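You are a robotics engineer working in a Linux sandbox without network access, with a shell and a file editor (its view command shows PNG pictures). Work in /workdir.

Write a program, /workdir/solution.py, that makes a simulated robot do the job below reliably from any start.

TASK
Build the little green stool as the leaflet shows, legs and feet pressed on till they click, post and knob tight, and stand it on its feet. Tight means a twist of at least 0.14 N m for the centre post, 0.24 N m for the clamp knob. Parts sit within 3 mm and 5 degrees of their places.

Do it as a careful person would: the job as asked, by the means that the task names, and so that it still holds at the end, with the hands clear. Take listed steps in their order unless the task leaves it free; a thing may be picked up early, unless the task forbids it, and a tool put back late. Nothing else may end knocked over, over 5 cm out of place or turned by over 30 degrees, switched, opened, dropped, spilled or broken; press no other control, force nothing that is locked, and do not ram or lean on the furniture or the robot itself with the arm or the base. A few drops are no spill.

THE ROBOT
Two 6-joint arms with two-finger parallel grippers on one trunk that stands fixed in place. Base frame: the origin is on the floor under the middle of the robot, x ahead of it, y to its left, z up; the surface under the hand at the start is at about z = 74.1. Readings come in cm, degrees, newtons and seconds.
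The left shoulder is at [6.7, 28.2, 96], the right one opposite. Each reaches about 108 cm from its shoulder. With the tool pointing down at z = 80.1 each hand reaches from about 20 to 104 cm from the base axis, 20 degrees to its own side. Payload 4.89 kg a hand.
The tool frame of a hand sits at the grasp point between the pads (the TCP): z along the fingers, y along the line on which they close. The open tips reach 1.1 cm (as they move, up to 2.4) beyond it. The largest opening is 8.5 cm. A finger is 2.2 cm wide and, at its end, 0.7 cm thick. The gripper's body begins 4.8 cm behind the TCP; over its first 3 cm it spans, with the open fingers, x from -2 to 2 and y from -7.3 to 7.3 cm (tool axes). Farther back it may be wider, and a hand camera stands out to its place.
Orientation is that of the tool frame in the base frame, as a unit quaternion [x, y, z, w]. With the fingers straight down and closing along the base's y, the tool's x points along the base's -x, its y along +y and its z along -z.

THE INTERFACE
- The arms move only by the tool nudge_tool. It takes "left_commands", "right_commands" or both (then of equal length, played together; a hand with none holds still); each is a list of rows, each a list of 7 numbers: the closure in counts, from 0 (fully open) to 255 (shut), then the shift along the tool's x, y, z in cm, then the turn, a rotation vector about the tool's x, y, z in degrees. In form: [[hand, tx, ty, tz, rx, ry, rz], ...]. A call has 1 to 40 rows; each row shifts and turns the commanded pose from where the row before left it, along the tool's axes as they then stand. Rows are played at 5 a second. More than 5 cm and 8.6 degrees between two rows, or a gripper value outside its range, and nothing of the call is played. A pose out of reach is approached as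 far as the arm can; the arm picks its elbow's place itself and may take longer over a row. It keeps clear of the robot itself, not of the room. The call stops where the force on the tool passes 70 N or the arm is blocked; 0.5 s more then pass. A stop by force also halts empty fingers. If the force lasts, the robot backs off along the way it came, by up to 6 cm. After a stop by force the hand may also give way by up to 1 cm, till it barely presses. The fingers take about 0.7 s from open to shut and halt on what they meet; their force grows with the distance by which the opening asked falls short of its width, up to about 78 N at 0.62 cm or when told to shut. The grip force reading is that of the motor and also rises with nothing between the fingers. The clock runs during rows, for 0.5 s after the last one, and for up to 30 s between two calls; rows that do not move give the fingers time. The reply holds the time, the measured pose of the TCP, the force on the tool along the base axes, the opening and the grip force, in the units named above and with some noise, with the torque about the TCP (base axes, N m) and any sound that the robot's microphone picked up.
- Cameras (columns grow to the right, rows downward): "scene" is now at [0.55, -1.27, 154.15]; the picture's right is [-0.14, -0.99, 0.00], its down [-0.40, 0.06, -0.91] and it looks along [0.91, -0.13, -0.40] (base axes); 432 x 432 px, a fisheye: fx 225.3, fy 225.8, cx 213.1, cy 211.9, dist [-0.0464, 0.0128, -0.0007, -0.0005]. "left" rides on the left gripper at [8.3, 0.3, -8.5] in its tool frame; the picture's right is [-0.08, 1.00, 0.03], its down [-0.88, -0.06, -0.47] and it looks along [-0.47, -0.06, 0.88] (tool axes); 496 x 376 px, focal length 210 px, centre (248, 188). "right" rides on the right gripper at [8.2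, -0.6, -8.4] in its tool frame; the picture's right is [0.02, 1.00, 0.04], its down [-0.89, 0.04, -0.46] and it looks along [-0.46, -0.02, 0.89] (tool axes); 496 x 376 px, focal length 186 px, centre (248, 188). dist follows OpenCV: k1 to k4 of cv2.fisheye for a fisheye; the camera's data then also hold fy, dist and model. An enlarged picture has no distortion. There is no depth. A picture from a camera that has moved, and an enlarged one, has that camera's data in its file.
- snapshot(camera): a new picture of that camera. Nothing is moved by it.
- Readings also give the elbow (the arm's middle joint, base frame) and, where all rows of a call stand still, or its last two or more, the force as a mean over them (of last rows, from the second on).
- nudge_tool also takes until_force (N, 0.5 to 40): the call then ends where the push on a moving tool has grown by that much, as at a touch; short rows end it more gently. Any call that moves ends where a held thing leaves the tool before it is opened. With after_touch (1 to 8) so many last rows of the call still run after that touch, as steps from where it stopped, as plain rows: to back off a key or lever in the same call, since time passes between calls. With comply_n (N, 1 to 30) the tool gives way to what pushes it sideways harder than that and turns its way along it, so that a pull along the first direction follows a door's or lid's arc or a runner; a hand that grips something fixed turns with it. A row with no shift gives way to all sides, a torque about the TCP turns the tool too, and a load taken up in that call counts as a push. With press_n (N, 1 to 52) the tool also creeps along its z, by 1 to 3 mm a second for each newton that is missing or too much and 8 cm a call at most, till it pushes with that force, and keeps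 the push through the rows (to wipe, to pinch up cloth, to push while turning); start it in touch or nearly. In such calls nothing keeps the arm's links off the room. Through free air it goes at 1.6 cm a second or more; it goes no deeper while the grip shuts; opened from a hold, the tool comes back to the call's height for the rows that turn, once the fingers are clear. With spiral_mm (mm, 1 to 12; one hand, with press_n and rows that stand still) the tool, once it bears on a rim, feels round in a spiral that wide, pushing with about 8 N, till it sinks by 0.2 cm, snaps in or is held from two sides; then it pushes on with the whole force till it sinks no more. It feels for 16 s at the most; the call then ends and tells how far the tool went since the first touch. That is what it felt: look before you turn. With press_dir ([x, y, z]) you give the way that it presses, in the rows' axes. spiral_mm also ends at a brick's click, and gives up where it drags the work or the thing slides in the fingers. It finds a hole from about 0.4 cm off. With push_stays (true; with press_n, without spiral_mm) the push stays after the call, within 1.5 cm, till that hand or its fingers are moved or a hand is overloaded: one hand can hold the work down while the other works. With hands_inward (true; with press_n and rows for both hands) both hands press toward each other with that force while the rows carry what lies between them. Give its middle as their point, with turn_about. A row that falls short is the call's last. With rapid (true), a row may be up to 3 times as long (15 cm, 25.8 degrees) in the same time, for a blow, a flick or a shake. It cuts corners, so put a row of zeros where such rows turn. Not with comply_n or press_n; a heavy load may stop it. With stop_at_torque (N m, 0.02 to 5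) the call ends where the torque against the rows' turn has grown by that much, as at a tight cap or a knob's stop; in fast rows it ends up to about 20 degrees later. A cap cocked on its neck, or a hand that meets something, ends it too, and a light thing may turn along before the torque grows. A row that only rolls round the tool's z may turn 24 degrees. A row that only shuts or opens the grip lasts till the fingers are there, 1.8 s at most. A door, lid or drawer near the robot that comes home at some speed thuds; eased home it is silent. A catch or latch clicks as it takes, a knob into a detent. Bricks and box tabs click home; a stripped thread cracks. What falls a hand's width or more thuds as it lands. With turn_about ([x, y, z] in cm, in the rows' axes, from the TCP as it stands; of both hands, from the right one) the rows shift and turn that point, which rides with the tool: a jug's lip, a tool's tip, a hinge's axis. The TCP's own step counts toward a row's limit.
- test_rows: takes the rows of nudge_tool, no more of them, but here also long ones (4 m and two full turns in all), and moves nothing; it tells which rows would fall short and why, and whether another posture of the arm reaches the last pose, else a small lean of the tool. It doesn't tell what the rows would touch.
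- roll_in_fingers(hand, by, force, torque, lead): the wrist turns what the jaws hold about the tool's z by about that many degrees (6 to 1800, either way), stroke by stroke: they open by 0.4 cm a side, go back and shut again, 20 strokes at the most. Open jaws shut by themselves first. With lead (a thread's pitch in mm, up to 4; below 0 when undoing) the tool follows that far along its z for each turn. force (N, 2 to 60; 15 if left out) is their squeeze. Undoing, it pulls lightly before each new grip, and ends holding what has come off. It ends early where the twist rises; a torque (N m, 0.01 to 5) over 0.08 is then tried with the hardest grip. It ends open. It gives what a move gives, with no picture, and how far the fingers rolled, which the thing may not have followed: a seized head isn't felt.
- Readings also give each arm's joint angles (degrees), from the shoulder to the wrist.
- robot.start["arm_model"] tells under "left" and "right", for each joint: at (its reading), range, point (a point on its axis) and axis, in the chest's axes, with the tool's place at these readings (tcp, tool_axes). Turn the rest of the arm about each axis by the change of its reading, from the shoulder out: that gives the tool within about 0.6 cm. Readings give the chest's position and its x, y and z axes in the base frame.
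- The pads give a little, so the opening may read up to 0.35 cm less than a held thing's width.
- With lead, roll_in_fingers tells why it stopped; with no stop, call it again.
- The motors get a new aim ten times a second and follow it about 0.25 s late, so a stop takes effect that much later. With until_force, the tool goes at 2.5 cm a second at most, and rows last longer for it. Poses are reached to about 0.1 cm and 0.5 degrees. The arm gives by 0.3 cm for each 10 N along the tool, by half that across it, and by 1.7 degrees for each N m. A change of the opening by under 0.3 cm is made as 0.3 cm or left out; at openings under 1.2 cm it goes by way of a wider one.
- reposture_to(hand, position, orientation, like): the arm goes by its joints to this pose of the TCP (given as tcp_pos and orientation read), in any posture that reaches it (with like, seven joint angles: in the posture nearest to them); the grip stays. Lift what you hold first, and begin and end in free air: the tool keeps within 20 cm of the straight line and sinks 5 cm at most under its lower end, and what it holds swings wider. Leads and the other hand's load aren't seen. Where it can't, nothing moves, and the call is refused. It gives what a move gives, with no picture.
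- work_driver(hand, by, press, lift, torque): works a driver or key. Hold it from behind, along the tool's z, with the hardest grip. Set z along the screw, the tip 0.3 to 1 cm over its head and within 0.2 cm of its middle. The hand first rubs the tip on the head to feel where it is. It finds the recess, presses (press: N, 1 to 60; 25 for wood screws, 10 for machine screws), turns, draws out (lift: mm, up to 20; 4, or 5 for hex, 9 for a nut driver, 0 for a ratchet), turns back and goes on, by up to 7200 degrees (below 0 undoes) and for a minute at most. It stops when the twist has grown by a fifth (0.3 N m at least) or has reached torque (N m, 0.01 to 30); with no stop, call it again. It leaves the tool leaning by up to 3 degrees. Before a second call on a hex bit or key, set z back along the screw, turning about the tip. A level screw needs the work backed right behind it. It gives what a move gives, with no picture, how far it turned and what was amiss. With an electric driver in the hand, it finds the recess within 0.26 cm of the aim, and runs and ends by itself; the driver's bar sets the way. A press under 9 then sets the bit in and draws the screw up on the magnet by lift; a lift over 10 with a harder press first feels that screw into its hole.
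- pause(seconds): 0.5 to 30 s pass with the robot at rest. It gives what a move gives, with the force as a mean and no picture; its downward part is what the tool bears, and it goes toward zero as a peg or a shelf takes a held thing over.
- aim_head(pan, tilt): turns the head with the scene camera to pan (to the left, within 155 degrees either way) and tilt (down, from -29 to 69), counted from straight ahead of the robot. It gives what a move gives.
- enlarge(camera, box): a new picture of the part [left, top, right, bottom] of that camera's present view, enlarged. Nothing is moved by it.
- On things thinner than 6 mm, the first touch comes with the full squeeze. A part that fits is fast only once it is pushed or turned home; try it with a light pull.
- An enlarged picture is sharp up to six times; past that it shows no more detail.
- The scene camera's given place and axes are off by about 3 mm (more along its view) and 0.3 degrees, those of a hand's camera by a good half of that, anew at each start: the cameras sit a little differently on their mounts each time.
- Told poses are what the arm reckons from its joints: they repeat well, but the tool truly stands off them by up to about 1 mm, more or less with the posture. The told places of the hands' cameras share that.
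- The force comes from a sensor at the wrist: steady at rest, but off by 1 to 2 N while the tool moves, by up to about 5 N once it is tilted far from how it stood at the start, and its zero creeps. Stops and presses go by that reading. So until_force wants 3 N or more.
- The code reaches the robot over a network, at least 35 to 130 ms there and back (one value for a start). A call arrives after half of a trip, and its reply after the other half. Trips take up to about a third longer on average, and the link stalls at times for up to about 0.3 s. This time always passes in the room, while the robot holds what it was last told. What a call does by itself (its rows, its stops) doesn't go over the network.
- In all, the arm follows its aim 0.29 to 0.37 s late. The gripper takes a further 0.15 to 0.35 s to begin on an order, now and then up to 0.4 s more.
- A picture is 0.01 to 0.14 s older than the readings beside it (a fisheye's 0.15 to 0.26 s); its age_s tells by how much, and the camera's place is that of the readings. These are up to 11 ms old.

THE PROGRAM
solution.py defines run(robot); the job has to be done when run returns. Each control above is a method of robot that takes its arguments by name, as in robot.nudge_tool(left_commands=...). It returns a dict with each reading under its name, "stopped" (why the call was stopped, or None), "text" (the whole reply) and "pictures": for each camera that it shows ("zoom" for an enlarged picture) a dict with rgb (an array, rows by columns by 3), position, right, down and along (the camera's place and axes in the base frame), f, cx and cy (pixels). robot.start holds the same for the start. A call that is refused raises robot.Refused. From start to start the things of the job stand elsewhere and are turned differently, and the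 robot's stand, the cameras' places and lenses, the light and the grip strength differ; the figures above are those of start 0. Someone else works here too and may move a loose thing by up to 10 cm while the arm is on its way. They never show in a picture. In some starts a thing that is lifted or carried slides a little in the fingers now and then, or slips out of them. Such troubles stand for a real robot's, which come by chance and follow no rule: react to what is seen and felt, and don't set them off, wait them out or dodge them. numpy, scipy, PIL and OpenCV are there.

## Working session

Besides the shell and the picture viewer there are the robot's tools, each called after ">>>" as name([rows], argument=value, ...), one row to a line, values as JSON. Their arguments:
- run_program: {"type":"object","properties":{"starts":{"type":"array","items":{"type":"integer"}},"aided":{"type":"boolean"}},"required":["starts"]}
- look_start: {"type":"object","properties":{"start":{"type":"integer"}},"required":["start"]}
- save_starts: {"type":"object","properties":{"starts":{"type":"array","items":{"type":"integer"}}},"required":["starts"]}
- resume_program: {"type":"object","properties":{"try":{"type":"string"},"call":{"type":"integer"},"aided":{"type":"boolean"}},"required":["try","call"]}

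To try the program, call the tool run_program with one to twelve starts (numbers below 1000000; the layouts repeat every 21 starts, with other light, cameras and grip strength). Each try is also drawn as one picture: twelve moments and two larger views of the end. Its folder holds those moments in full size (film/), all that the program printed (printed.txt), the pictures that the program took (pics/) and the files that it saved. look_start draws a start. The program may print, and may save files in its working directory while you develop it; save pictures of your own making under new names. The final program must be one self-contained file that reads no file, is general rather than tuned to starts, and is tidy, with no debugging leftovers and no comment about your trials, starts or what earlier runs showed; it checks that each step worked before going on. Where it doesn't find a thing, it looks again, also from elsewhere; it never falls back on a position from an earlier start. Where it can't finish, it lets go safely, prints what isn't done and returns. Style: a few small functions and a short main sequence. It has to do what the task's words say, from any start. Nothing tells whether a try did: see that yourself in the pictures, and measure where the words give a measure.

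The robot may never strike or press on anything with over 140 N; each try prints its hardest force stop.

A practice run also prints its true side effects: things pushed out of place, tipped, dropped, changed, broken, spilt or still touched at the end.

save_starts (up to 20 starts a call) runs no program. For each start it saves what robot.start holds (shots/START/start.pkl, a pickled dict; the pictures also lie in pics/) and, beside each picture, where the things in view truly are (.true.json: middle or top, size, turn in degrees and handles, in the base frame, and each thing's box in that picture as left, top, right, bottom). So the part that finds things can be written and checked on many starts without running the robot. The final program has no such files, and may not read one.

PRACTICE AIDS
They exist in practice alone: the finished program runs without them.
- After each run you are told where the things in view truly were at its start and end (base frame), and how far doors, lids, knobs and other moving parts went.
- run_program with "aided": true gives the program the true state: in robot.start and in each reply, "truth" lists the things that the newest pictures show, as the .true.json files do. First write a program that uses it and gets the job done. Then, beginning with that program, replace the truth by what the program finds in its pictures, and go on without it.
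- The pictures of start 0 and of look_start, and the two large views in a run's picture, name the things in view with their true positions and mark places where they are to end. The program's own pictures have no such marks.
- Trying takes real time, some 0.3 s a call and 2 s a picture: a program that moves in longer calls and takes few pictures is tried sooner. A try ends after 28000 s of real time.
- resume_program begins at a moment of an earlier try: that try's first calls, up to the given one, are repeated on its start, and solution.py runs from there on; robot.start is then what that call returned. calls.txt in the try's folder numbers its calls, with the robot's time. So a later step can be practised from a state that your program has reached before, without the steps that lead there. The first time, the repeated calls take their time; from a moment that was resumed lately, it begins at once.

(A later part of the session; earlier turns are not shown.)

```bash
cd /workdir && cat src/70_bench.py
```

```text
# ---------------------------------------------------------------- the bench

VANTAGES = (82, 24, 108), (70, 34, 112), (88, 17, 112)
ROUGH = (2, 2, 1, 0, 0, 5)
BERTH = 11  # A thing may have been moved by nearly this much since it was seen.


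class Bench:
    """What is known of the table and the things on it, and the looks that keep it up to date."""

    def __init__(self, rig):
        rig.call('aim_head', pan=0, tilt=42)
        self.rig, self.arms, self.vantages = rig, rig.arms, itertools.cycle(VANTAGES)
        self.scene, self.eyes = Camera(rig, 'scene'), {arm: Camera(rig, arm.name, arm) for arm in rig.arms}
        self.centre, self.table = np.array([82.0, -7.0, 75.0]), 74.1
        self.seat, self.fixed, self.loose, self.snags = Part('seat', pose(self.centre), 1.0), [], [], []
        self.calibrated, self.tight, self.stray, self.teetering = False, set(), None, []

    @property
    def others(self):
        return self.fixed + self.loose

    @property
    def things(self):
        return self.others + [self.seat] * all(load.kind != 'seat' for load in self.loads)

    @property
    def loads(self):
        return [arm.held.carried(arm.pose) for arm in self.arms if arm.held]

    def lift(self, arm, T):
        """How far a pose has to be raised for the arm and its load to pass well over the low things."""
        balls, floor = arm.laden_balls(T), self.table + (4 if self.fixed else 17)
        tops = np.vstack([body for part in self.things if part.kind != 'leaflet' for body in part.solids()])
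        tops = tops[tops[:, 2] > floor]
        beyond = np.linalg.norm(balls[:, None, :2] - tops[:, :2], axis=2) - balls[:, 3:] - BERTH
        heights = (tops[:, 2] - (1.2 if arm.held else 0.4) * np.maximum(beyond, 0)).max(1, initial=floor)
        lack = (heights + 2.5 - balls @ (0, 0, 1, -1)).max()
        return lack * (lack > 0.5)

    def dodge(self, arm, T):
        """The shift that a pose needs for the arm and its load to pass well in front of the leaning leaflet."""
        if not self.fixed:
            return np.zeros(3)
        balls, leaflet = arm.laden_balls(T), self.fixed[0].pose
        (x, y, z), room = placed(inverse(leaflet), balls[:, :3]).T, balls[:, 3] + 4.5
        beside = np.hypot(np.maximum(np.abs(y) - 21, 0), np.maximum(z - 26, 0)) - room
        return -leaflet[:3, 0] * (x - 0.58 * z + 1.15 * room - 1.5 * np.maximum(beside, 0)).max(initial=0)

    def travel(self, goals):
        goals = {arm: goal for arm, goal in goals.items() if np.abs(arm.pose - goal).max() > 0.2}
        if goals:
            self.rig.play({arm: arm.travel_rows(goal, self.lift, self.dodge) for arm, goal in goals.items()})
        for arm, goal in goals.items():
            arm.check(goal)

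    def go(self, arm, goal):
        """Takes one hand to a pose, with the other out of its way."""
        if apart(arm.pose, goal) < 3 and np.abs(arm.pose - goal)[:3, :3].max() < 0.25:
            return arm.move(goal)
        self.travel({arm.other: arm.other.rest})
        self.travel({arm: goal})

    def park(self):
        self.travel({arm: arm.rest for arm in self.arms})

    def overview(self, vantage):
        """Views of the whole table, from the head and from both hands."""
        (x, y, z), middle = vantage, self.centre[1]
        lookouts = {arm: arm.drawn_in(pose([x, middle + y * arm.side, z], frame(0.45 * arm.side * Y - Z, arm.side * Y)))
                    for arm in self.arms}
        self.travel({arm: lookouts[arm] if arm.held else arm.rest for arm in self.arms})
        views = [self.scene.look(self.loads, [80, middle + 27 * arm.side, self.table], 33) for arm in self.arms]
        for arm in self.arms:
            arm.width = arm.width if arm.held else OPEN
        self.travel(lookouts)
        return views + [eye.look(self.loads) for eye in self.eyes.values()]

    def circle(self, point, *window):
        """Views of a point from all round."""
        views = []
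        for arm, yaws in zip(self.arms, ((70, -70), (-110, 0, 110))):
            for yaw in yaws:
                self.go(arm, arm.drawn_in(pose(point, turn(Z, yaw)) @ pose([-6, 0, 20 if yaw else 26], DOWN)))
                views.append(self.eyes[arm].look((), *window))
        return views

    def feel_table(self):
        """The table's height, from a touch on one of the seat's sockets."""
        obstacles = Obstacles(self.others)
        poses = [pose(self.seat.point([*socket, 3.6]) + TIPS * Z, turn(Z, yaw) @ DOWN)
                 for socket in SOCKETS for yaw in range(0, 360, 30)]
        arm, T = cheapest([(np.linalg.norm(T[:3, 3] - arm.base) / 20, arm, T) for T in poses for arm in self.arms],
                          lambda arm, T: obstacles.arm_cost(arm, [T, backed(T, 3)], 3), 'touch the seat')
        arm.width = 3.0
        self.go(arm, backed(T, 2.5))
        if not arm.feel(backed(T, -1.2), 5, 0.2):
            raise Failed('the seat was not felt where it was seen')
        height = self.table + arm.pose[2, 3] - T[2, 3] - 0.1
        arm.move(backed(T, 9))
        if apart(self.seat.pose, self.review_seat(arm).pose) > 0.9:
            raise Failed('the seat was moved before it was felt')
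        return height

    def calibrate(self):
        """Finds the seat, and by it the parts' size, the table's height and the cameras' errors."""
        views = self.overview(next(self.vantages))
        guesses = Survey(views, self.table, 1.0).guesses('seat')
        if not guesses:
            raise Failed('the seat is not to be seen')
        seat = fit(guesses[0][1], views, ROUGH, 1.5, calibrate=True)
        views += self.circle(seat.middle)
        seat = fit(seat, views, ROUGH, calibrate=True)
        if seat.quality < 0.5:
            raise Failed('the views of the seat do not agree')
        self.seat, self.centre, self.table = seat, self.centre if self.fixed else seat.middle, seat.pose[2, 3]
        self.survey(VANTAGES[0])
        self.table = seat.pose[2, 3] = self.feel_table()
        self.seat = fit(seat, views, ON_TABLE, 0.6, calibrate=True)
        self.survey(VANTAGES[0])
        self.teetering = [part for part in self.loose for thing in self.fixed if teeters(part, thing)]
        self.calibrated = True

    def survey(self, vantage=None):
        """Finds everything on the table anew."""
        search = Survey(self.overview(vantage or next(self.vantages)), self.table, self.seat.scale)
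        self.seat = search.find_seat(self.seat)
        with search.without([self.seat] + self.seat.fittings()):
            self.fixed = search.surroundings(self.centre, self.fixed if self.calibrated else ())
        self.loose = search.find_loose(self.seat, self.fixed, [load.kind for load in self.loads], self.loose)

    def take_stock(self):
        """Finds everything anew. A part that is due, but not plainly seen on the table, is sought on the seat."""
        self.survey()
        seat, kind = self.seat, self.seat.due
        plain = [part for part in self.loose if part.quality > 0.22 and np.hypot(*(part.middle - seat.middle)[:2]) > 14]
        if kind and not self.loads and sum(part.kind == kind for part in plain) < len(seat.vacant(kind)):
            views = self.circle(seat.centre, seat.point(5 * Z), 20)
            self.park()
            views.append(self.scene.look((), seat.point(5 * Z), 22))
            self.stray = Cloud(kind, views, seat, self.fixed + plain).find()
            if self.stray:
                self.loose = [part for part in self.loose if gap(part, self.stray) > 1.9] + [self.stray]

    def find(self, kind):
        """The loose parts of a kind, or only the stray one. They are looked for from several places if need be."""
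        for _ in VANTAGES:
            parts = [part for part in self.loose if part.kind == kind]
            if parts:
                return [self.stray] if self.stray in parts else parts
            self.survey()
        raise Failed(f'no {kind} is to be seen')

    def close_up(self, camera, part):
        """An enlarged view of a part, in which the other things of its colour are hidden."""
        radius = 2.3 + np.linalg.norm(np.vstack(part.bodies()) - part.centre, axis=1).max()
        others = self.others if part.kind == 'seat' else self.things + self.seat.fittings()
        alike = [other for other in others if other is not part and TINT.get(other.kind) is TINT[part.kind]]
        return camera.look(alike, part.centre, radius)

    def inspect(self, arm, part, grasp):
        """Two close looks at a part, on the way to taking it."""
        views, aside = [], backed(grasp, 14) @ pose(6 * Y * np.sign((arm.base - grasp[:3, 3]) @ grasp[:3, 1]))
        aside = moved(aside, self.dodge(arm, aside))
        aside = arm.drawn_in(moved(aside, self.lift(arm, aside) * Z))
        for T in (aside, backed(grasp, 7.5)):
            self.go(arm, T)
            views.append(self.close_up(self.eyes[arm], part))
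        seen = refined(part, views, 1.3)
        if fit(seen, views[1:], np.full(6, 0.02), 0.2).quality < 0.3:
            raise Failed(f'the {part.kind} is no longer where it was seen')
        self.seat, *self.loose = (seen if known is part else known for known in [self.seat] + self.loose)
        return seen

    def review_load(self, arm, helpers=()):
        """Looks at how the load lies in the fingers."""
        load = arm.held.carried(arm.pose)
        views = [self.close_up(camera, load) for camera in (self.eyes[arm], self.scene, *helpers)]
        for view in views:
            view.lenient = load.kind == 'post'  # It is no longer white in the fingers' shade.
        margin = 0.19 if load.kind == 'post' else 0.06
        tilt, skew = (1, 0.1 + 10 * abs(arm.held.axis[1])) if load.kind in RODS else (0.3, 0.1)
        doubt = np.array((0.2, 0.2, 0.2, 2, 2, 2) if load.kind == 'brace' else (0.02, 0.12, 0.15, tilt, skew, 0))
        seen = fit(load, views, doubt, 0.8)
        for droop in (0, 20, -20, 40, -40, 60, -60):
            if not droop or (load.kind in RODS and seen.quality < 0.42):
                other = fit(arm.held.carried(arm.pose @ pose(axes=turn(Y, droop))), views, 7 * doubt, 2.2)
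                seen = other if other.quality > seen.quality + margin + abs(droop) / 500 else seen
        if seen.quality > 0.32:
            arm.held = seen.carried(inverse(arm.pose))

    def seat_views(self, arm):
        return [self.eyes[arm].look(self.loads), self.scene.look(self.loads, self.seat.centre, 18)]

    def review_seat(self, arm):
        """Looks at where the seat is now, past a hand and its load. It may have got onto an insert's edge."""
        views = self.seat_views(arm)
        seat = refined(settled(self.seat, self.table), views, 1.5)
        propped = fit(seat, views, (0.5, 0.5, 0.5, 2, 2, 2), 0.8)
        raised = propped.pose[2, 3] > seat.pose[2, 3] + 0.16 and angle(propped.axis, seat.axis) > 1.6
        if raised and propped.quality > seat.quality + 0.15:
            seat = propped
        if seat.quality < 0.3:
            raise Failed('the seat is no longer where it was seen')
        self.seat = seat
        return seat
```

```bash
cd /workdir && cat src/80_steps.py
```

```text
# ---------------------------------------------------------------- handling

def pinch(arm, width):
    """Closes lightly on something soft, by degrees, till the grip is steady."""
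    forces = [0.0]
    for squeeze in (-0.2, 0.3, 0.3) + (0.62,) * 8:
        if min(forces[-2:]) < 7.5 or np.ptp(forces[-2:]) > 3:
            arm.grip(width - squeeze)
            forces.append(0.0 if arm.rig.state['stopped'] else arm.reading('gripper_force'))


def close_on(arm, part):
    """Shuts the fingers without a jolt, and checks that they have the part. Returns it as it is held.

    A rubber foot is only pinched. A post or leg that lay askew between the pads may stay so.
    """
    skew = abs(part.axis @ arm.pose[:3, 1])
    width = (LENGTH if part.kind in CAPS and skew > 0.8 else WIDTH)[part.kind] * part.scale
    if part.kind == 'foot':
        pinch(arm, width)
    else:
        for opening in (width + 0.3, width, 0):
            arm.grip(opening)
        if arm.rig.state['stopped']:  # The fingers have rebounded.
            arm.grip()
    excess = arm.reading('opening') - width
    if arm.empty or not -0.45 * width < excess < 0.27 + 4 * skew * (part.kind in RODS):
        raise Failed(f'the {arm.name} hand missed the {part.kind}')
    return gripped(part, arm.pose, max(excess - 0.1, 0) / 2.8)


def reach_round(bench, arm, part, T):
    """Brings the open fingers down round a part, nudging it to their middle if they stop short.

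    What still stops them is noted as a snag, and they go back the way they came.
    """
    arm.move(backed(T, 5.5 if part.upright and LENGTH[part.kind] > 5 else 3.7))
    if arm.feel(T, 5, 0.4) and 0.6 < apart(arm.pose, T) < 2.6:
        arm.rise(0.2)
        for width in (WIDTH[part.kind] + 0.3, arm.width):
            arm.grip(width)
        arm.feel(T, 9)
    if apart(arm.pose, T) > 0.8:
        tips = [(0, side * (arm.width / 2 + 0.35), tip_reach(arm.width)) for side in (-1, 1)]
        bench.snags += [Part('snag', pose(tip), 1.0) for tip in placed(arm.pose, tips)]
        arm.move(backed(T, 7.5), step=1.2)
        raise Failed(f'the fingers met something beside the {part.kind}')


def pick(bench, parts, places=()):
    """Lifts one of these parts off the table, and returns the arm that holds it."""
    part, arm, T, width = choose_grasp(bench.arms, parts, bench.things + bench.snags, places)
    if part is not bench.stray:
        arm.width = max(width, 6.5)
        part = bench.inspect(arm, part, T)
        part, arm, T, width = choose_grasp(bench.arms, [part], bench.things + bench.snags, places)
    arm.width = width
    bench.go(arm, backed(T, 7.5))
    reach_round(bench, arm, part, T)
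    arm.held = close_on(arm, part)
    bench.loose, bench.snags = [other for other in bench.loose if other is not part], []
    for at in bench.seat.vacant(part.kind) if places else ():
        if apart(part.pose, bench.seat.place(at)) < 1.5 and holds_fast(bench, arm):
            bench.seat.fitted += ((part.kind, at),)
            arm.release()
            raise Failed(f'the {part.kind} was taken for loose, but it is fast in its place')
    way_out = [moved(arm.pose, Z), backed(moved(arm.pose, Z), 9)] if part is bench.stray else [moved(arm.pose, 4 * Z)]
    arm.move(*map(arm.drawn_in, way_out), step=1.2)
    return arm


def set_down(bench, arm):
    """Lowers the load onto a free spot till the table bears it, lets go and draws back. Returns it as it lies."""
    T = choose_spot(arm, arm.held, arm.pose, bench.things)
    bench.go(arm, moved(T, 2.5 * Z))
    arm.feel(moved(T, -0.8 * Z), 4 + 3 * (arm.held.kind == 'seat'), 0.2)
    part = arm.held.carried(arm.pose)
    if part.kind == 'seat':
        bench.seat = settled(part, bench.table)
    else:
        bench.loose.append(part)
    arm.release()
    arm.move(backed(arm.pose, 5))
    return part


def make_safe(bench):
    """Lays a leg on the table that would roll off the insert at the least jolt."""
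    legs, bench.teetering = bench.teetering, []
    set_down(bench, pick(bench, legs))


def hemmed_in(part, seat):
    """Whether a part lies on the table so hard against the seat that no finger fits between them."""
    local = placed(inverse(seat.pose), np.vstack(part.bodies())) / seat.scale
    return -0.7 < (np.abs(local[:, :2]) - (11.5, 9)).max(1).min() < 1.2 and local[:, 2].min() < 1.2


def shift_seat(bench):
    """Moves the seat off an edge, away from a part that is due, or nearer if it can't be worked on from above."""
    def remoteness(seat):
        return max(np.hypot(*(seat.point(at) - bench.rig.right.base)[:2]) for at in seat.vacant('foot'))

    cramped = any(hemmed_in(part, bench.seat) for part in bench.find(bench.seat.due)) or angle(bench.seat.axis, Z) > 1
    if cramped or (remoteness(bench.seat) > 86 and bench.stray not in bench.loose):
        try:
            seat, arm, T, _ = choose_grasp(bench.arms, [bench.seat], bench.things, ())
            goal = choose_spot(arm, gripped(seat, T), T, bench.others)
        except Failed:
            return
        if cramped or remoteness(seat) - remoteness(seat.carried(goal @ inverse(T))) > 2.5:
            set_down(bench, pick(bench, [bench.seat]))


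def hand_over(bench, giver, places):
    """Passes the load to the other hand, which takes it from another side."""
    taker = giver.other

    def second_grasp():
        options = [(0.1 * rank + 3 * (not can_fit(taker, gripped(giver.held, T), places)), T)
                   for rank, T in enumerate(second_grasps(giver.held))]
        return cheapest(options, lambda T: 0, f'hand the {giver.held.kind} over')[0]

    T = choose_meeting(giver, second_grasp(), bench.seat, bench.others)
    bench.go(giver, moved(T, max(bench.lift(giver, T), bench.lift(taker, taker.unwound(T @ second_grasp()))) * Z))
    taker.width = WIDTH[giver.held.kind] + SLACK
    bench.travel({taker: backed(taker.unwound(giver.pose @ second_grasp()), 9)})
    bench.review_load(giver, [bench.eyes[taker]])
    T = taker.unwound(giver.pose @ second_grasp())
    taker.move(backed(T, 5.5))
    if taker.feel(T, 8, 0.5):
        raise Failed('the hands did not meet as planned')
    taker.held = close_on(taker, giver.held.carried(giver.pose))
    giver.release()
    giver.move(backed(giver.pose, 6))
    return taker


def fetch(bench, kind):
    """Gets a part of this kind into a hand, held so that it can be fitted."""
    places = [bench.seat.place(at) for at in bench.seat.vacant(kind)]
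    arm = next((arm for arm in bench.arms if arm.held), None) or pick(bench, bench.find(kind), places)
    for _ in range(6):
        bench.review_load(arm)
        if can_fit(arm, arm.held, places):
            return arm
        if second_grasps(arm.held):
            arm = hand_over(bench, arm, places)
        else:
            part = set_down(bench, arm)
            shift_seat(bench)
            arm = pick(bench, [part], places)
    raise Failed(f'no good hold on the {kind} was found')


# ---------------------------------------------------------------- fitting

# How far above its place a part first meets what it goes onto, and the twist that makes it tight (N m).
LEAD = dict(post=1.55, leg=3.2, brace=6.25, knob=1.0, foot=1.45)
TIGHT = dict(post=0.14, knob=0.24)
STROKE = 320
TAPS = [radius * turn(Z, yaw) @ X for radius in (0.2, 0.4) for yaw in (0, 60, -60, 120, -120, 180)]


def line_up(bench, arm, at):
    """Holds the load just over its place, after a look at both. Returns the tool's pose with the load home."""
    kind, obstacles = arm.held.kind, Obstacles(bench.things)
    hover = (LEAD[kind] + 1.5) * Z

    def in_view(T):
        across = T[:2, 0]
        return abs(across @ unit(T[:2, 3])) + across @ (T[:3, 3] - bench.seat.middle)[:2] / 20

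    def wound_up(T):
        return abs(arm.posture(T)[0][3] - arm.side * STROKE / 2) / 30

    def surcharge(T):
        return obstacles.arm_cost(arm, [moved(T, Z), moved(T, hover)], WIDTH[kind] + SLACK)

    def best(cost):
        options = [(cost(T), T) for T in fitting_poses(arm.held, bench.seat.place(at))]
        return cheapest(options, surcharge, f'fit the {kind}')[0]

    bench.go(arm, moved(best(in_view), hover))
    bench.review_load(arm)
    if kind in TIGHT:
        bench.go(arm, moved(best(wound_up), hover))
    bench.review_seat(arm)
    home = best(lambda T: angle(T[:3, 0], arm.pose[:3, 0]))
    arm.move(moved(home, (LEAD[kind] + 0.7) * Z))
    arm.tare()
    return home


def enter(arm, home, taps=()):
    """Lowers the load, and tells whether it went in. On a rim it taps at these offsets, then feels round."""
    rim = home[2, 3] + LEAD[arm.held.kind] - min(1.2, 0.4 * LEAD[arm.held.kind])
    arm.feel(moved(home, -0.3 * Z), 5, 0.25)
    for aside in taps:
        if arm.pose[2, 3] > rim:
            arm.move(moved(arm.pose, 0.4 * Z), moved(home, aside + (arm.pose[2, 3] + 0.4 - home[2, 3]) * Z))
            arm.feel(moved(home, aside - 0.3 * Z), 5, 0.25)
    if arm.pose[2, 3] > rim:
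        arm.press(12, spiral_mm=6)
    return arm.pose[2, 3] < rim


def holds_fast(bench, arm):
    """Lifts the load a little, and tells whether the seat comes along. If it slid in the fingers, it is tried anew."""
    arm.ease()
    low = arm.pose
    arm.move(moved(low, 1.2 * Z), step=0.5)
    seen = fit(bench.seat.carried(pose(0.5 * Z)), bench.seat_views(arm), (0.5, 0.5, 1, 2, 2, 5), 1.3)
    arm.feel(low, 9, 0.3)
    if seen.quality < 0.42:
        arm.release()
        raise Failed('the seat has shifted')
    lifted = (seen.pose @ inverse(bench.seat.pose) @ low - low)[2, 3] > 0.45
    return lifted or (apart(arm.pose, low) > 0.4 and holds_fast(bench, arm))


def stroke(arm, held, force):
    """Turns a part clockwise as far as the wrist goes, and tells whether its twist stopped that."""
    count = int(np.clip((arm.side * arm.posture(arm.pose)[0][3] + STROKE / 2) / 8, 1, 40))
    return arm.press(force, [arm.row(spin=-8 * held.axis)] * count, turn_about=held.middle.tolist(),
                     stop_at_torque=0.8 * TIGHT[held.kind])


def screw_on(bench, arm, home):
    """Sets the load on its stud and turns it once round. Tells whether the thread has caught."""
    if arm.held.kind == 'knob':
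        arm.feel(home, 4, 0.2)
    elif not enter(arm, home, TAPS):
        return False
    stroke(arm, arm.held, 10)
    return holds_fast(bench, arm)


def tightness(arm, kind):
    """Twists on by degrees, pushing ever harder, and returns the twist reached as a multiple of the one asked."""
    twist = 0.0
    for force in np.linspace(10, 24, 18):
        if twist < 1.8 * TIGHT[kind]:
            arm.press(force, [arm.row(), arm.row(spin=1.3 * Z)] + [arm.row()] * 3)
            twist = max(twist, arm.strain[1])
    return twist / TIGHT[kind]


def tighten(bench, kind):
    """Screws a part down, stroke by stroke, till it is tight. The push keeps the seat from turning along."""
    part = Part(kind, bench.seat.place(STEPS[kind][0]), bench.seat.scale)
    T = pose(part.point(GRIP[kind][0] * Z) + (TIPS + 0.2) * Z, DOWN)
    arm = min(bench.arms, key=lambda arm: apart(arm.pose, T) + 100 * (not arm.reaches(T, 1)))
    arm.width = WIDTH[kind] + SLACK
    T = arm.rolls(T, arm.side * STROKE / 2)[-1]
    bench.go(arm, backed(T, 5))
    if arm.feel(T, 5, 0.5):
        raise Failed(f'the fingers did not get round the {kind}')
    if arm.grip() < 1.5:
        bench.seat.fitted = bench.seat.fitted[:-1]
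        raise Failed(f'the {kind} is not in its place')
    level, needed = T[:3, 3], 1.6
    for _ in range(12):
        arm.tare()
        stalled = stroke(arm, close_on(arm, part), 16)
        tight = stalled and tightness(arm, kind) > needed
        arm.ease()
        arm.release()
        if tight:
            bench.tight.add(kind)
            return arm.move(backed(arm.pose, 5))
        if stalled:  # The fingertips may be rubbing on the brace.
            level, needed = T[:3, 3] + 0.35 * Z, 1.25
        arm.move(*arm.rolls(pose(level, frame(-Z, arm.pose[:3, 0])), arm.side * STROKE / 2))
    raise Failed(f'the {kind} does not come tight')


def push_top(arm, part):
    """Pushes on a part's top with the shut fingertips, and a little harder if it does not click."""
    clicks = arm.rig.clicks
    edge = [-np.clip(8 * arm.pose[2, 0], -1, 1), 0, tip_reach(0)]
    top = moved(arm.pose, part.point(LENGTH[part.kind] * Z) - placed(arm.pose, edge))
    arm.move(moved(top, 1.5 * Z))
    arm.grip()
    if arm.feel(moved(top, -0.5 * Z)):
        arm.press(52)
        if arm.rig.clicks == clicks:
            arm.rise(-0.45)
        arm.ease()
    arm.move(moved(top, 1.5 * Z))


def press_on(bench, arm, home):
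    """Presses the load on till it clicks: a leg in the fingers, a foot or a stubborn leg by its top."""
    clicks, part = arm.rig.clicks, arm.held.carried(home)
    if not enter(arm, home):
        return False
    for force in (30, 52):
        if part.kind == 'leg' and arm.rig.clicks == clicks:
            arm.press(force)
    if arm.rig.clicks == clicks:
        arm.ease()
        arm.release()
        push_top(arm, part)
    if arm.rig.clicks > clicks:
        return True
    arm.grip(WIDTH[part.kind] + SLACK)
    arm.feel(home)
    arm.held = close_on(arm, part)
    return holds_fast(bench, arm)


def lay_on(_, arm, home):
    """Lowers the brace over the legs, and tells whether it is down on the post."""
    return enter(arm, home) and arm.pose[2, 3] < home[2, 3] + 0.7


FASTEN = dict(post=screw_on, leg=press_on, brace=lay_on, knob=screw_on, foot=press_on)


def mount(bench, kind):
    """Fetches one part and fits it, at the vacant place that the other arm would reach worst."""
    if not bench.loads:
        shift_seat(bench)
    arm = fetch(bench, kind)
    at = max((at for at in bench.seat.vacant(kind) if can_fit(arm, arm.held, [bench.seat.place(at)])),
             key=lambda at: np.linalg.norm(bench.seat.point(at) - arm.other.base))
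    for _ in range(3):
        done = FASTEN[kind](bench, arm, line_up(bench, arm, at))
        bench.seat.fitted += ((kind, at),) * bool(done)
        arm.ease()
        if done and arm.held:
            arm.release()
        arm.move(moved(arm.pose, (4 if done else 1.5) * Z))
        if done:
            return
    if kind == 'foot':  # Its ends look much alike: one that won't go on may be upside down.
        arm.held = arm.held.reversed()
    elif kind == 'knob':
        set_down(bench, arm)
    raise Failed(f'the {kind} did not go on')


def quarter_turn(bench):
    """Lays the stool on its side, or rolls it from there onto its feet and lets it down on an open finger."""
    if bench.seat.upright:
        bench.survey(VANTAGES[0])
    arm, grip, carried, rolled = choose_quarter_turn(bench.arms, bench.seat, bench.others)
    arm.width, width, poses = 4.8, WIDTH['leg'] if bench.seat.upright else 2.4, guiding(rolled, grip)
    bench.go(arm, backed(bench.seat.pose @ grip, 5))
    bench.review_seat(arm)
    if arm.feel(bench.seat.pose @ grip, 6, 0.5) or abs(arm.grip() - width) > 0.5:
        raise Failed(f'the {arm.name} hand missed the stool')
    arm.held = bench.seat.at(inverse(grip))
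    arm.move(*(stage.pose @ grip for stage in carried), step=1.0)
    arm.feel(moved(poses[0], -0.8 * Z), 7, 0.2)
    for start, goal in zip(poses, poses[1:4]):
        arm.press(6, arm.rows([goal], 0.7, start))
    arm.release()
    bench.seat = rolled[-1]
    for T, opening in zip(poses[4:], (6.6, OPEN)):  # The rim would jam between the fingers as it comes level.
        arm.move(T, step=0.8)
        arm.grip(opening)
    arm.move(backed(poses[-1], 5), step=0.8)
    bench.survey(VANTAGES[0])


# ---------------------------------------------------------------- the job

def free_hands(bench, keep_parts=False):
    """Opens the empty hands and draws them back, and sets down what the others hold."""
    for arm in bench.arms:
        if not arm.held and arm.pose[2, 3] < bench.table + 32:
            arm.release()
            arm.play(arm.rows([arm.drawn_in(backed(arm.pose, 6))], 2.0))
    for arm in bench.arms:
        if arm.held and (arm.held.kind == 'seat' or not keep_parts):
            set_down(bench, arm)


def remaining(bench):
    """What is still to be done, in the leaflet's order: a name, a step and its arguments."""
    steps = [] if bench.calibrated else [('find the parts', Bench.calibrate)]
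    steps += [('take a leg off the edge of the insert', make_safe)] if bench.teetering else []
    for kind in STEPS:
        steps += [(f'fit a {kind}', mount, kind)] * len(bench.seat.vacant(kind))
        if kind in TIGHT and kind not in bench.tight:
            steps.append((f'tighten the {kind}', tighten, kind))
    if bench.seat.axis[2] > -0.9:
        return steps + [('stand the stool on its feet', quarter_turn)]
    return steps + ([] if bench.seat.quality else [('see that the stool stands', Bench.survey)])


def wind_up(bench):
    """Lets go of everything, clears the hands away and tells how far the job got."""
    for _ in range(2):
        for step in (free_hands, Bench.park):
            with contextlib.suppress(Failed):
                step(bench)
    undone = ', '.join(name for name, *_ in remaining(bench))
    print(f'Not done: {undone}.' if undone else 'The stool is built and stands on its feet.')


def run(robot):
    bench, mishaps = Bench(Rig(robot)), 0
    for _ in range(50):
        if not remaining(bench) or mishaps > 8:
            break
        try:
            if mishaps:
                free_hands(bench, keep_parts=mishaps != 4)
                if bench.calibrated:
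                    bench.take_stock()
            for _, step, *arguments in remaining(bench)[:1]:
                step(bench, *arguments)
            mishaps = 0
        except (Failed, np.linalg.LinAlgError, cv2.error) as mishap:
            print(f'Mishap: {mishap}.')
            mishaps += 1
    wind_up(bench)
```

View /workdir/runs/077_start203/film.png

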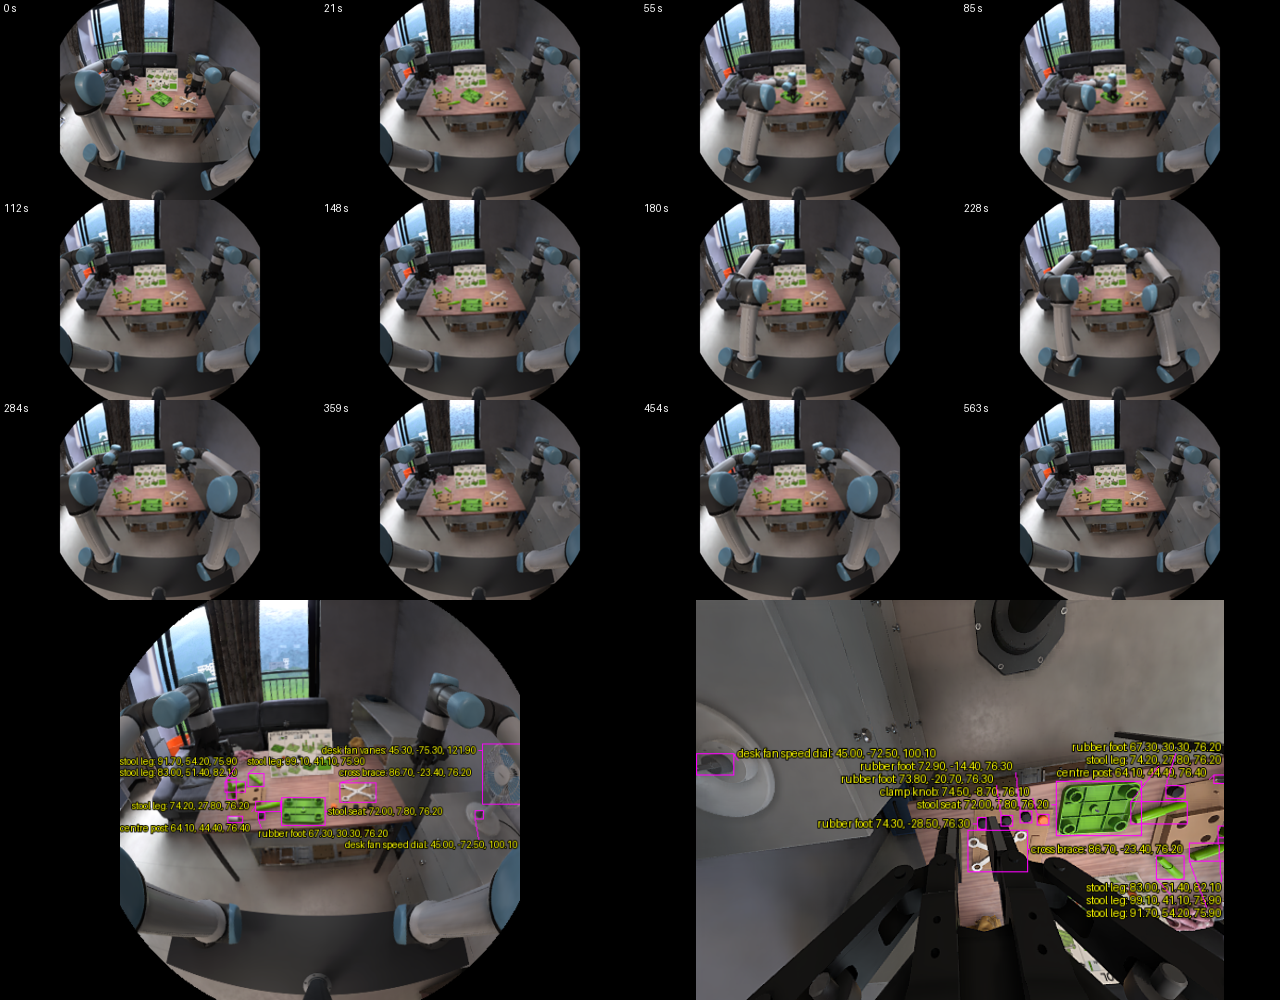

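```bash
cd /workdir && cat runs/077_start203/calls.txt | cut -c1-160 | head -90; cat t36.py; cat t40.py
```

```text
1 1.1 s aim_head
2 1.2 s snapshot
3 1.2 s snapshot
4 1.3 s snapshot
5 3.6 s nudge_tool
6 3.6 s enlarge
7 3.7 s enlarge
8 7.2 s nudge_tool
9 7.2 s snapshot
10 7.3 s snapshot
11 11.1 s nudge_tool
12 14.6 s nudge_tool
13 14.7 s snapshot
14 17.6 s nudge_tool
15 17.6 s snapshot
16 21.1 s nudge_tool
17 25.4 s nudge_tool
18 25.5 s snapshot
19 28.0 s nudge_tool
20 28.0 s snapshot
21 30.8 s nudge_tool
22 30.8 s snapshot
23 35.2 s nudge_tool
24 35.3 s enlarge
25 35.4 s enlarge
26 38.9 s nudge_tool
27 38.9 s snapshot
28 39.1 s snapshot
29 48.6 s nudge_tool
30 51.7 s nudge_tool
31 55.2 s nudge_tool
32 57.1 s nudge_tool
33 57.1 s snapshot
34 57.2 s enlarge
35 60.9 s nudge_tool
36 60.9 s enlarge
37 61.0 s enlarge
38 64.5 s nudge_tool
39 64.6 s snapshot
40 64.6 s snapshot
41 73.6 s nudge_tool
42 76.7 s nudge_tool
43 76.7 s enlarge
44 78.2 s nudge_tool
45 78.3 s enlarge
46 79.5 s nudge_tool
47 80.8 s nudge_tool
48 83.4 s nudge_tool
49 84.7 s nudge_tool
50 86.3 s nudge_tool
51 87.8 s nudge_tool
52 89.5 s nudge_tool
53 92.4 s nudge_tool
54 96.4 s nudge_tool
55 97.9 s nudge_tool
56 99.4 s nudge_tool
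57 103.9 s nudge_tool
58 103.9 s enlarge
59 105.6 s nudge_tool
60 105.7 s enlarge
61 107.0 s nudge_tool
62 108.5 s nudge_tool
63 112.0 s nudge_tool
64 112.1 s enlarge
65 112.1 s enlarge
66 115.0 s nudge_tool
67 115.1 s snapshot
68 115.2 s snapshot
69 122.9 s nudge_tool
70 127.2 s nudge_tool
71 127.3 s enlarge
72 130.2 s nudge_tool
73 130.3 s enlarge
74 133.6 s nudge_tool
75 137.9 s nudge_tool
76 137.9 s enlarge
77 140.6 s nudge_tool
78 140.7 s enlarge
79 143.4 s nudge_tool
80 143.4 s enlarge
81 147.5 s nudge_tool
82 147.6 s enlarge
83 153.6 s nudge_tool
84 154.9 s nudge_tool
85 157.6 s nudge_tool
86 158.9 s nudge_tool
87 160.4 s nudge_tool
88 161.7 s nudge_tool
89 163.0 s nudge_tool
90 164.3 s nudge_tool
# do the surroundings move? first and last overview of each run
from t29 import *
import json,time
def overviews(r):
    pics=sorted([f for f in glob.glob(r+'/pics/*.png') if '/000_' not in f],key=lambda f:int(os.path.basename(f).split('_')[0]))
    k=[f.split('_')[-1][0] for f in pics];out=[]
    for i in range(len(pics)-3):
        if ''.join(k[i:i+4])=='zzlr' and all(json.load(open(p[:-4]+'.json'))['position'][2]>145 for p in pics[i:i+2]):out.append(pics[i:i+4])
    return out
def views_of(ps,err=None):
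    views=[]
    for c,p in zip(('scene','scene','left','right'),ps):
        class C:error=np.zeros(6) if err is None else err[('scene','left','right').index(c)]
        v=View(load(p[:-4]),C);views.append(v)
        if c!='scene':
            v.hide([placed(v.told@inverse(MOUNT[c]),b) for b in fingers(8.5)]);v.clear=cv2.erode(v.clear,np.ones((15,15)))
    return views
def calibrated(r):
    for f in sorted(glob.glob(r+'/state*.pkl')):
        d=pickle.load(open(f,'rb'))
        if d['calibrated']:return d
if __name__=='__main__':
  n=0
  for r in sorted(sum((glob.glob(g) for g in sys.argv[1:]),[])):
    o=overviews(r)
    if len(o)<5 or not os.path.exists(r+'/state0004.pkl'):continue
    d=calibrated(r);fixed=[Part(*p) for p in d['fixed']];n+=1
    last=Part(*pickle.load(open(sorted(glob.glob(r+'/state*.pkl'))[-1],'rb'))['seat'])
    s='';bad=False
    for p in fixed:
        if p.kind in('leaflet','block'):
            res=[]
            for ps,seat in ((o[2],Part(*d['seat'])),(o[-1],last)):
                vs=views_of(ps,d['err'])
                for v in vs:v.hide(seat.solids())
                res.append(refined(p,vs,1.2))
            s+=' %s q%.2f>%.2f d%.1f'%(p.kind,res[0].quality,res[1].quality,apart(res[0].pose,res[1].pose))
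            bad|=res[1].quality<0.75*res[0].quality or apart(res[0].pose,res[1].pose)>0.5
    if bad or n<4:print(r[5:],s,flush=True)
  print(n)
from t36 import *
r='runs/075_start176';o=overviews(r);tz=73.45;c=np.array((85.9,3.4,75.2));st=Survey.standing
class C:error=np.zeros(6)
def vw(ps,van):
    vs=[View(load(p[:-4]),C) for p in ps]
    for v,s in zip(vs[2:],(1,-1)):v.hide([placed(pose([van[0],3.3+s*van[1],van[2]],frame(0.45*s*Y-Z,s*Y)),b) for b in fingers(8.5)])
    return vs
for name,f in(('old',lambda s,p:(0,None)),('new',st)):
  Survey.standing=f;last=[];fixed=()
  for ps,van in zip(o[2:4],VANTAGES):
    S=Survey(vw(ps,van),tz,0.965);seat=S.find_seat(Part('seat',pose([82,0,tz],turn(Z,95)),0.965))
    with S.without([seat]):fixed=S.surroundings(c,fixed)
    last=S.find_loose(seat,fixed,['post'],last)
  print(name,[(p.middle.round(0).tolist(),bool(p.upright),round(float(p.quality),2)) for p in last if p.kind=='leg'])
```

```bash
cd /workdir && ls runs/077_start203/pics/*.png | xargs -n1 basename | tr '\n' ' '; echo; cat mont.py; cat src/90_debug.py; cat r.sh; cat t29.py | head -30; cat t35.py | head -40
```

```text
000_left.png 000_right.png 000_scene.png 002_scene.png 003_left.png 004_right.png 006_zoom.png 007_zoom.png 010_left.png 011_right.png 015_left.png 017_left.png 021_right.png 024_right.png 026_right.png 029_zoom.png 030_zoom.png 032_left.png 033_right.png 040_left.png 041_zoom.png 044_zoom.png 045_zoom.png 047_left.png 048_right.png 052_zoom.png 054_zoom.png 072_zoom.png 074_zoom.png 079_zoom.png 080_zoom.png 082_left.png 083_right.png 087_zoom.png 090_zoom.png 094_zoom.png 096_zoom.png 098_zoom.png 101_zoom.png 113_zoom.png 114_zoom.png 116_left.png 117_right.png 121_zoom.png 123_zoom.png 127_zoom.png 129_zoom.png 131_zoom.png 134_zoom.png 145_zoom.png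 146_zoom.png 149_left.png 150_right.png 154_zoom.png 156_zoom.png 159_zoom.png 162_zoom.png 164_zoom.png 166_zoom.png 177_zoom.png 178_zoom.png 181_left.png 182_right.png 185_zoom.png 187_zoom.png 191_zoom.png 193_zoom.png 195_zoom.png 197_zoom.png 208_zoom.png 209_zoom.png 212_left.png 213_right.png 216_zoom.png 218_zoom.png 222_zoom.png 224_zoom.png 226_zoom.png 228_zoom.png 239_zoom.png 240_zoom.png 242_left.png 243_right.png 247_zoom.png 249_zoom.png 252_zoom.png 254_zoom.png 256_zoom.png 259_zoom.png 269_zoom.png 270_zoom.png 273_left.png 274_right.png 277_zoom.png 279_zoom.png 282_zoom.png 285_zoom.png 287_zoom.png 289_zoom.png 300_zoom.png 301_zoom.png 303_left.png 304_right.png 307_zoom.png 309_zoom.png 312_zoom.png 315_zoom.png 317_zoom.png 319_zoom.png 
import sys,cv2,numpy as np
# usage: mont.py out cols scale files...
out,cols,sc=sys.argv[1],int(sys.argv[2]),float(sys.argv[3])
ims=[cv2.imread(f) for f in sys.argv[4:]]
ims=[cv2.resize(i,None,fx=sc,fy=sc,interpolation=cv2.INTER_CUBIC if sc>1 else cv2.INTER_AREA) for i in ims]
for i,f in zip(ims,sys.argv[4:]):
    cv2.putText(i,f[-28:],(3,12),cv2.FONT_HERSHEY_SIMPLEX,0.4,(0,255,255),1)
h=max(i.shape[0] for i in ims);w=max(i.shape[1] for i in ims)
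rows=(len(ims)+cols-1)//cols
M=np.zeros((rows*h,cols*w,3),np.uint8)
for k,i in enumerate(ims):
    r,c=divmod(k,cols);M[r*h:r*h+i.shape[0],c*w:c*w+i.shape[1]]=i
cv2.imwrite(out,M)

import time as _time
_LOG = open('log.txt', 'w')
np.set_printoptions(precision=2, suppress=True, linewidth=220)
def log(*a): print(*a, file=_LOG, flush=True)
_call = Rig.call
_T0 = _time.time()
def _logged(s, name, **k):
    s.n = getattr(s, 'n', 0) + 1
    try:r = _call(s, name, **k)
    except Failed:
        log('  #%d'%s.n,'FAILED',*[s.state[h+x] for h in('left','right') for x in('_tcp_pos','_opening','_gripper_force')]);raise
    extra = [l for l in r['text'].split('\n') if l and not l.startswith(('t:', 'left_', 'right_', 'left joints', 'right joints', 'chest', 'head pan'))]
    if name in ('snapshot', 'enlarge'):
        log('  #%d' % s.n, name, k['camera'])
    else:
        hs = [h for h in ('left', 'right') if h + '_commands' in k or k.get('hand') == h]
        log('  #%d' % s.n, 't%.0f' % r.get('t', 0), {a: b for a, b in k.items() if 'commands' not in a and a != 'press_dir'} or '',
            *[f"{h[0].upper()}{len(k.get(h+'_commands',[]))} {r[h+'_tcp_pos']} F{r[h+'_contact_force']} Mz{r[h+'_moment'][2]} op{r[h+'_opening']}/{r[h+'_gripper_force']:.0f} q7={r[h+'_joint angles'][6]:.0f}" for h in hs],
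            *[e[:160].split('; the commanded')[0] for e in extra])
    return r
Rig.call = _logged
_NAMES={'leg':'stool leg','post':'centre post','knob':'clamp knob','foot':'rubber foot','brace':'cross brace','seat':'stool seat'}
_TH={}
_l2=Rig.call
def _keep(s,name,**k):
    r=_l2(s,name,**k)
    if name in('snapshot','enlarge'):
        th=r.get('truth') or [];th=th['things'] if isinstance(th,dict) else th
        _TH.setdefault('l',[]).extend(th)
    else:_TH['l']=[]
    return r
Rig.call=_keep
def _err(p):
    m=p.middle+p.axis*1.15*p.scale*(p.kind=='post');ts=[t for t in _TH.get('l',[]) if t['name']==_NAMES.get(p.kind)]
    s=f'{p.kind} {p.middle} ax{p.axis} q{p.quality:.2f}'
    if ts:
        t=min(ts,key=lambda t:np.linalg.norm(m-t['centre']));s+=f" ERR{m-t['centre']} tilt{angle(p.axis,Z):.0f}/{t['tilt']}"
        if p.kind in('seat','brace'):s+=f" yaw{(heading(p.pose[:3,0])-t['yaw']+90)%180-90:.1f}"
    return s
def _wrap(owner,name,after=None):
    f=owner[name] if isinstance(owner,dict) else getattr(owner,name)
    def w(*a,**k):
        if not after:log('==',name,*[x for x in a if isinstance(x,str)],'real %.0f'%(_time.time()-_T0))
        r=f(*a,**k)
        if after:after(r,*a)
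        return r
    if isinstance(owner,dict):owner[name]=w
    else:setattr(owner,name,w)
_G=globals();_LF=[None]
for _n in 'mount pick set_down hand_over line_up quarter_turn free_hands tighten push_top'.split():_wrap(_G,_n)
def _draw(r,p,views,*a):_LF[0]=(r,views)
_wrap(_G,'fit',_draw)
def _save(b,tag,parts,views):
    ims=[]
    for v in views:
        im=np.clip(v.rgb[:,:,::-1]*1.2,0,255).astype('u1').copy()
        cv2.drawContours(im,cv2.findContours((v.clear<.5).astype('u1'),cv2.RETR_LIST,1)[0],-1,(255,255,0),1)
        for p in parts:
            for u in v.project(v.outline(p.bodies(),v.clear)[0]):cv2.circle(im,tuple(np.int32(u*8+4)),6,(255,0,255),-1,shift=3)
        ims.append(cv2.resize(im,(im.shape[1]*376//im.shape[0],376)))
    cv2.imwrite(f'v{b.rig.n:04d}_{tag}.jpg',np.hstack(ims))
_rl0=Bench.review_load
def _rl1(b,arm,*a):
    h=arm.held;_rl0(b,arm,*a)
    if h.kind=='post':_pk.dump(dict(views=[(v.told,v.focal,v.centre,v.rgb.astype('f2'),v.clear.astype('u1'),v.camera.error) for v in _LF[0][1]],before=_pp(h),after=_pp(arm.held),T=arm.pose),open('held%04d.pkl'%b.rig.n,'wb'))
Bench.review_load=_rl1
def _rl(r,b,arm,*a):
    log('LOAD',_err(_LF[0][0]),'held',arm.held.pose[:3,3],arm.held.axis);_save(b,'load',[_LF[0][0]],_LF[0][1])
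_wrap(Bench,'review_load',_rl)
def _rs(r,b,*a):log('SEAT',_err(b.seat),'free q%.2f tilt%.1f'%(_LF[0][0].quality,angle(_LF[0][0].axis,Z)));_save(b,'seat',[b.seat],_LF[0][1])
_wrap(Bench,'review_seat',_rs)
_HS=[0,0]
_wrap(_G,'unevenness',lambda r,*a:_HS.append(min(r,default=-1)))
def _in(r,b,*a):log('SEEN',_err(r),'q2 %.2f'%_LF[0][0].quality,('hole %.2f %.2f'%(_HS[-2],_HS[-1]))*(r.kind in CAPS));_save(b,'seen',[r],_LF[0][1])
_wrap(Bench,'inspect',_in)
def _sv(r,b,*a):
    log('SURVEY table %.2f scale %.3f'%(b.table,b.seat.scale),*['\n     '+_err(p) for p in [b.seat]+b.loose]);_save(b,'survey',b.fixed,_LF[0][1])
_wrap(Bench,'survey',_sv)
_B=[]
def _cl(r,c):
    b=_B[0];log('STRAY',r and _err(r));_save(b,'stray',[r] if r else [],c.views)
_wrap(Cloud,'find',_cl)
_ci=Cloud.__init__
def _cin(c,kind,views,seat,others):
    _pk.dump(dict(views=[(v.told,v.focal,v.centre,v.rgb.astype('f2'),v.clear.astype('u1'),v.camera.error) for v in views],seat=_pp(seat),fixed=list(map(_pp,others)),loose=[],table=seat.pose[2,3],truth=_TH['l']),open('lost%04d.pkl'%_B[0].rig.n,'wb'));_ci(c,kind,views,seat,others)
Cloud.__init__=_cin
_wrap(_G,'choose_grasp',lambda r,*a:log('GRASP',r[1].name,r[0].kind,r[2][:3,3],r[2][:3,2],'w%.1f'%r[3],'held',gripped(r[0],r[2]).pose[:3,3]))
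_wrap(_G,'line_up',lambda r,*a:log('HOME',r[:3,3]))
_print=print
def print(*a,**k):
    _print(*a,**k)
    if not k:log('PRINT',*a)
_wrap(_G,'holds_fast',lambda r,b,*a:(log('FAST',r,_err(_LF[0][0])),_save(b,'fast',[_LF[0][0]],_LF[0][1])))
import pickle as _pk,base64 as _b64
_rem=remaining
def _pp(p):return (p.kind,p.pose,p.scale,p.fitted)
def remaining(b):
    if not b.loads:_pk.dump(dict(seat=_pp(b.seat),fixed=list(map(_pp,b.fixed)),loose=list(map(_pp,b.loose)),tight=b.tight,table=b.table,centre=b.centre,calibrated=b.calibrated,err=[c.error for c in(b.scene,*b.eyes.values())],w=[a.width for a in b.arms]),open('state%04d.pkl'%b.rig.n,'wb'))
    return _rem(b)
_RESUME=None
def _init(r,b,*a):
    _B.append(b)
    if _RESUME:
        d=_pk.loads(_b64.b64decode(_RESUME))
        for c,e in zip((b.scene,*b.eyes.values()),d.pop('err')):c.error=e
        for arm,w in zip(b.arms,d.pop('w')):arm.width=w
        vars(b).update(d);b.seat=Part(*b.seat);b.fixed=[Part(*p) for p in b.fixed];b.loose=[Part(*p) for p in b.loose]
_wrap(Bench,'__init__',_init)
# usage: sh r.sh runs/NNN_startS call [extra.py]
cd /workdir; sh b.sh; echo "_RESUME='$(base64 -w0 $1/state$(printf %04d $2).pkl)'" >> solution.py; [ -n "$3" ] && cat $3 >> solution.py; true
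from vt import *
import pickle,re,os,vt
MOUNT=dict(left=pose([8.3,.3,-8.5],np.array([[-.08,1,.03],[-.88,-.06,-.47],[-.47,-.06,.88]]).T),right=pose([8.2,-.6,-8.4],np.array([[.02,1,.04],[-.89,.04,-.46],[-.46,-.02,.89]]).T))
def survey_of(r):
    fs=sorted(glob.glob(r+'/state*.pkl'))
    if len(fs)<2 or 'state0004' not in fs[0]:return
    for f in fs:
        d=pickle.load(open(f,'rb'))
        if d['calibrated']:break
    else:return
    n=int(f[-8:-4]);L=open(r+'/log.txt').read().splitlines()
    shots=[(int(m[1]),m[2]) for l in L for m in [re.match(r'  #(\d+) (?:enlarge|snapshot) (\w+)',l)] if m]
    pics=[f for f in sorted(glob.glob(r+'/pics/*.png')) if '/000_' not in f]
    if len(pics)!=len(shots):return
    sel=[(c,p) for (k,c),p in zip(shots,pics) if k<=n][-4:];views=[]
    for c,p in sel:
        class C:error=d['err'][('scene','left','right').index(c)]
        v=View(load(p[:-4]),C);views.append(v)
        if c!='scene':
            for _ in range(1):v.hide([placed(v.told@inverse(MOUNT[c]),b) for b in fingers(8.5)])
            v.clear=cv2.erode(v.clear,np.ones((15,15)))
    return d,views
if __name__=='__main__':
  old=likeness
  def new(colour,tint):
    if tint is DARK:return ramp(cv2.morphologyEx(colour@tint,cv2.MORPH_TOPHAT,np.ones((31,31))),0.3,0.8)
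    return old(colour,tint)
  for r in sorted(glob.glob(sys.argv[1])):
    s=survey_of(r)
    if not s:continue
# surveys after calibration: ask for one part too many, list what is found in the table's side margins
from t29 import *
def surveys(r):
    L=open(r+'/log.txt').read().splitlines()
    shots=[(int(m[1]),m[2]) for l in L for m in [re.match(r'  #(\d+) (?:enlarge|snapshot) (\w+)',l)] if m]
    pics=sorted([f for f in glob.glob(r+'/pics/*.png') if '/000_' not in f],key=lambda f:int(os.path.basename(f).split('_')[0]))
    if len(pics)!=len(shots):return
    for i,l in enumerate(L):
        if l.startswith('SURVEY'):
            n=int(re.match(r'  #(\d+)',L[i-1])[1]);fs=[f for f in sorted(glob.glob(r+'/state*.pkl')) if int(f[-8:-4])>=n]
            if not fs or int(fs[0][-8:-4])>n+16 or n<35:continue
            d=pickle.load(open(fs[0],'rb'));views=[]
            for c,p in [(c,p) for (k,c),p in zip(shots,pics) if k<=n][-4:]:
                class C:error=d['err'][('scene','left','right').index(c)]
                v=View(load(p[:-4]),C);views.append(v)
                if c!='scene':
                    v.hide([placed(v.told@inverse(MOUNT[c]),b) for b in fingers(8.5)]);v.clear=cv2.erode(v.clear,np.ones((15,15)))
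            yield n,d,views
if __name__=='__main__':
  cnt=0
  for r in sorted(glob.glob(sys.argv[1])):
    for n,d,views in surveys(r):
        fixed=[Part(*p) for p in d['fixed']];seat=Part(*d['seat']);S=Survey(views,d['table'],seat.scale);cnt+=1
        S.hide([seat,fixed[0]]+seat.fittings()+[Part(*p) for p in d['loose']])
        for kind in ('post','foot'):
            for p in S.find(kind,1,fixed+[seat]):print(r[14:],n,kind,p.middle.round(1),placed(inverse(fixed[1].pose),p.middle)[:2].round(0),'q%.2f'%p.quality,flush=True)
  print(cnt)
```

```bash
cd /workdir && P=runs/077_start203/pics && python mont.py /tmp/m.png 3 1.0 $P/044_zoom.png $P/047_left.png $P/048_right.png $P/079_zoom.png $P/082_left.png $P/083_right.png $P/072_zoom.png $P/074_zoom.png $P/101_zoom.png
```

```text
(no output)
```

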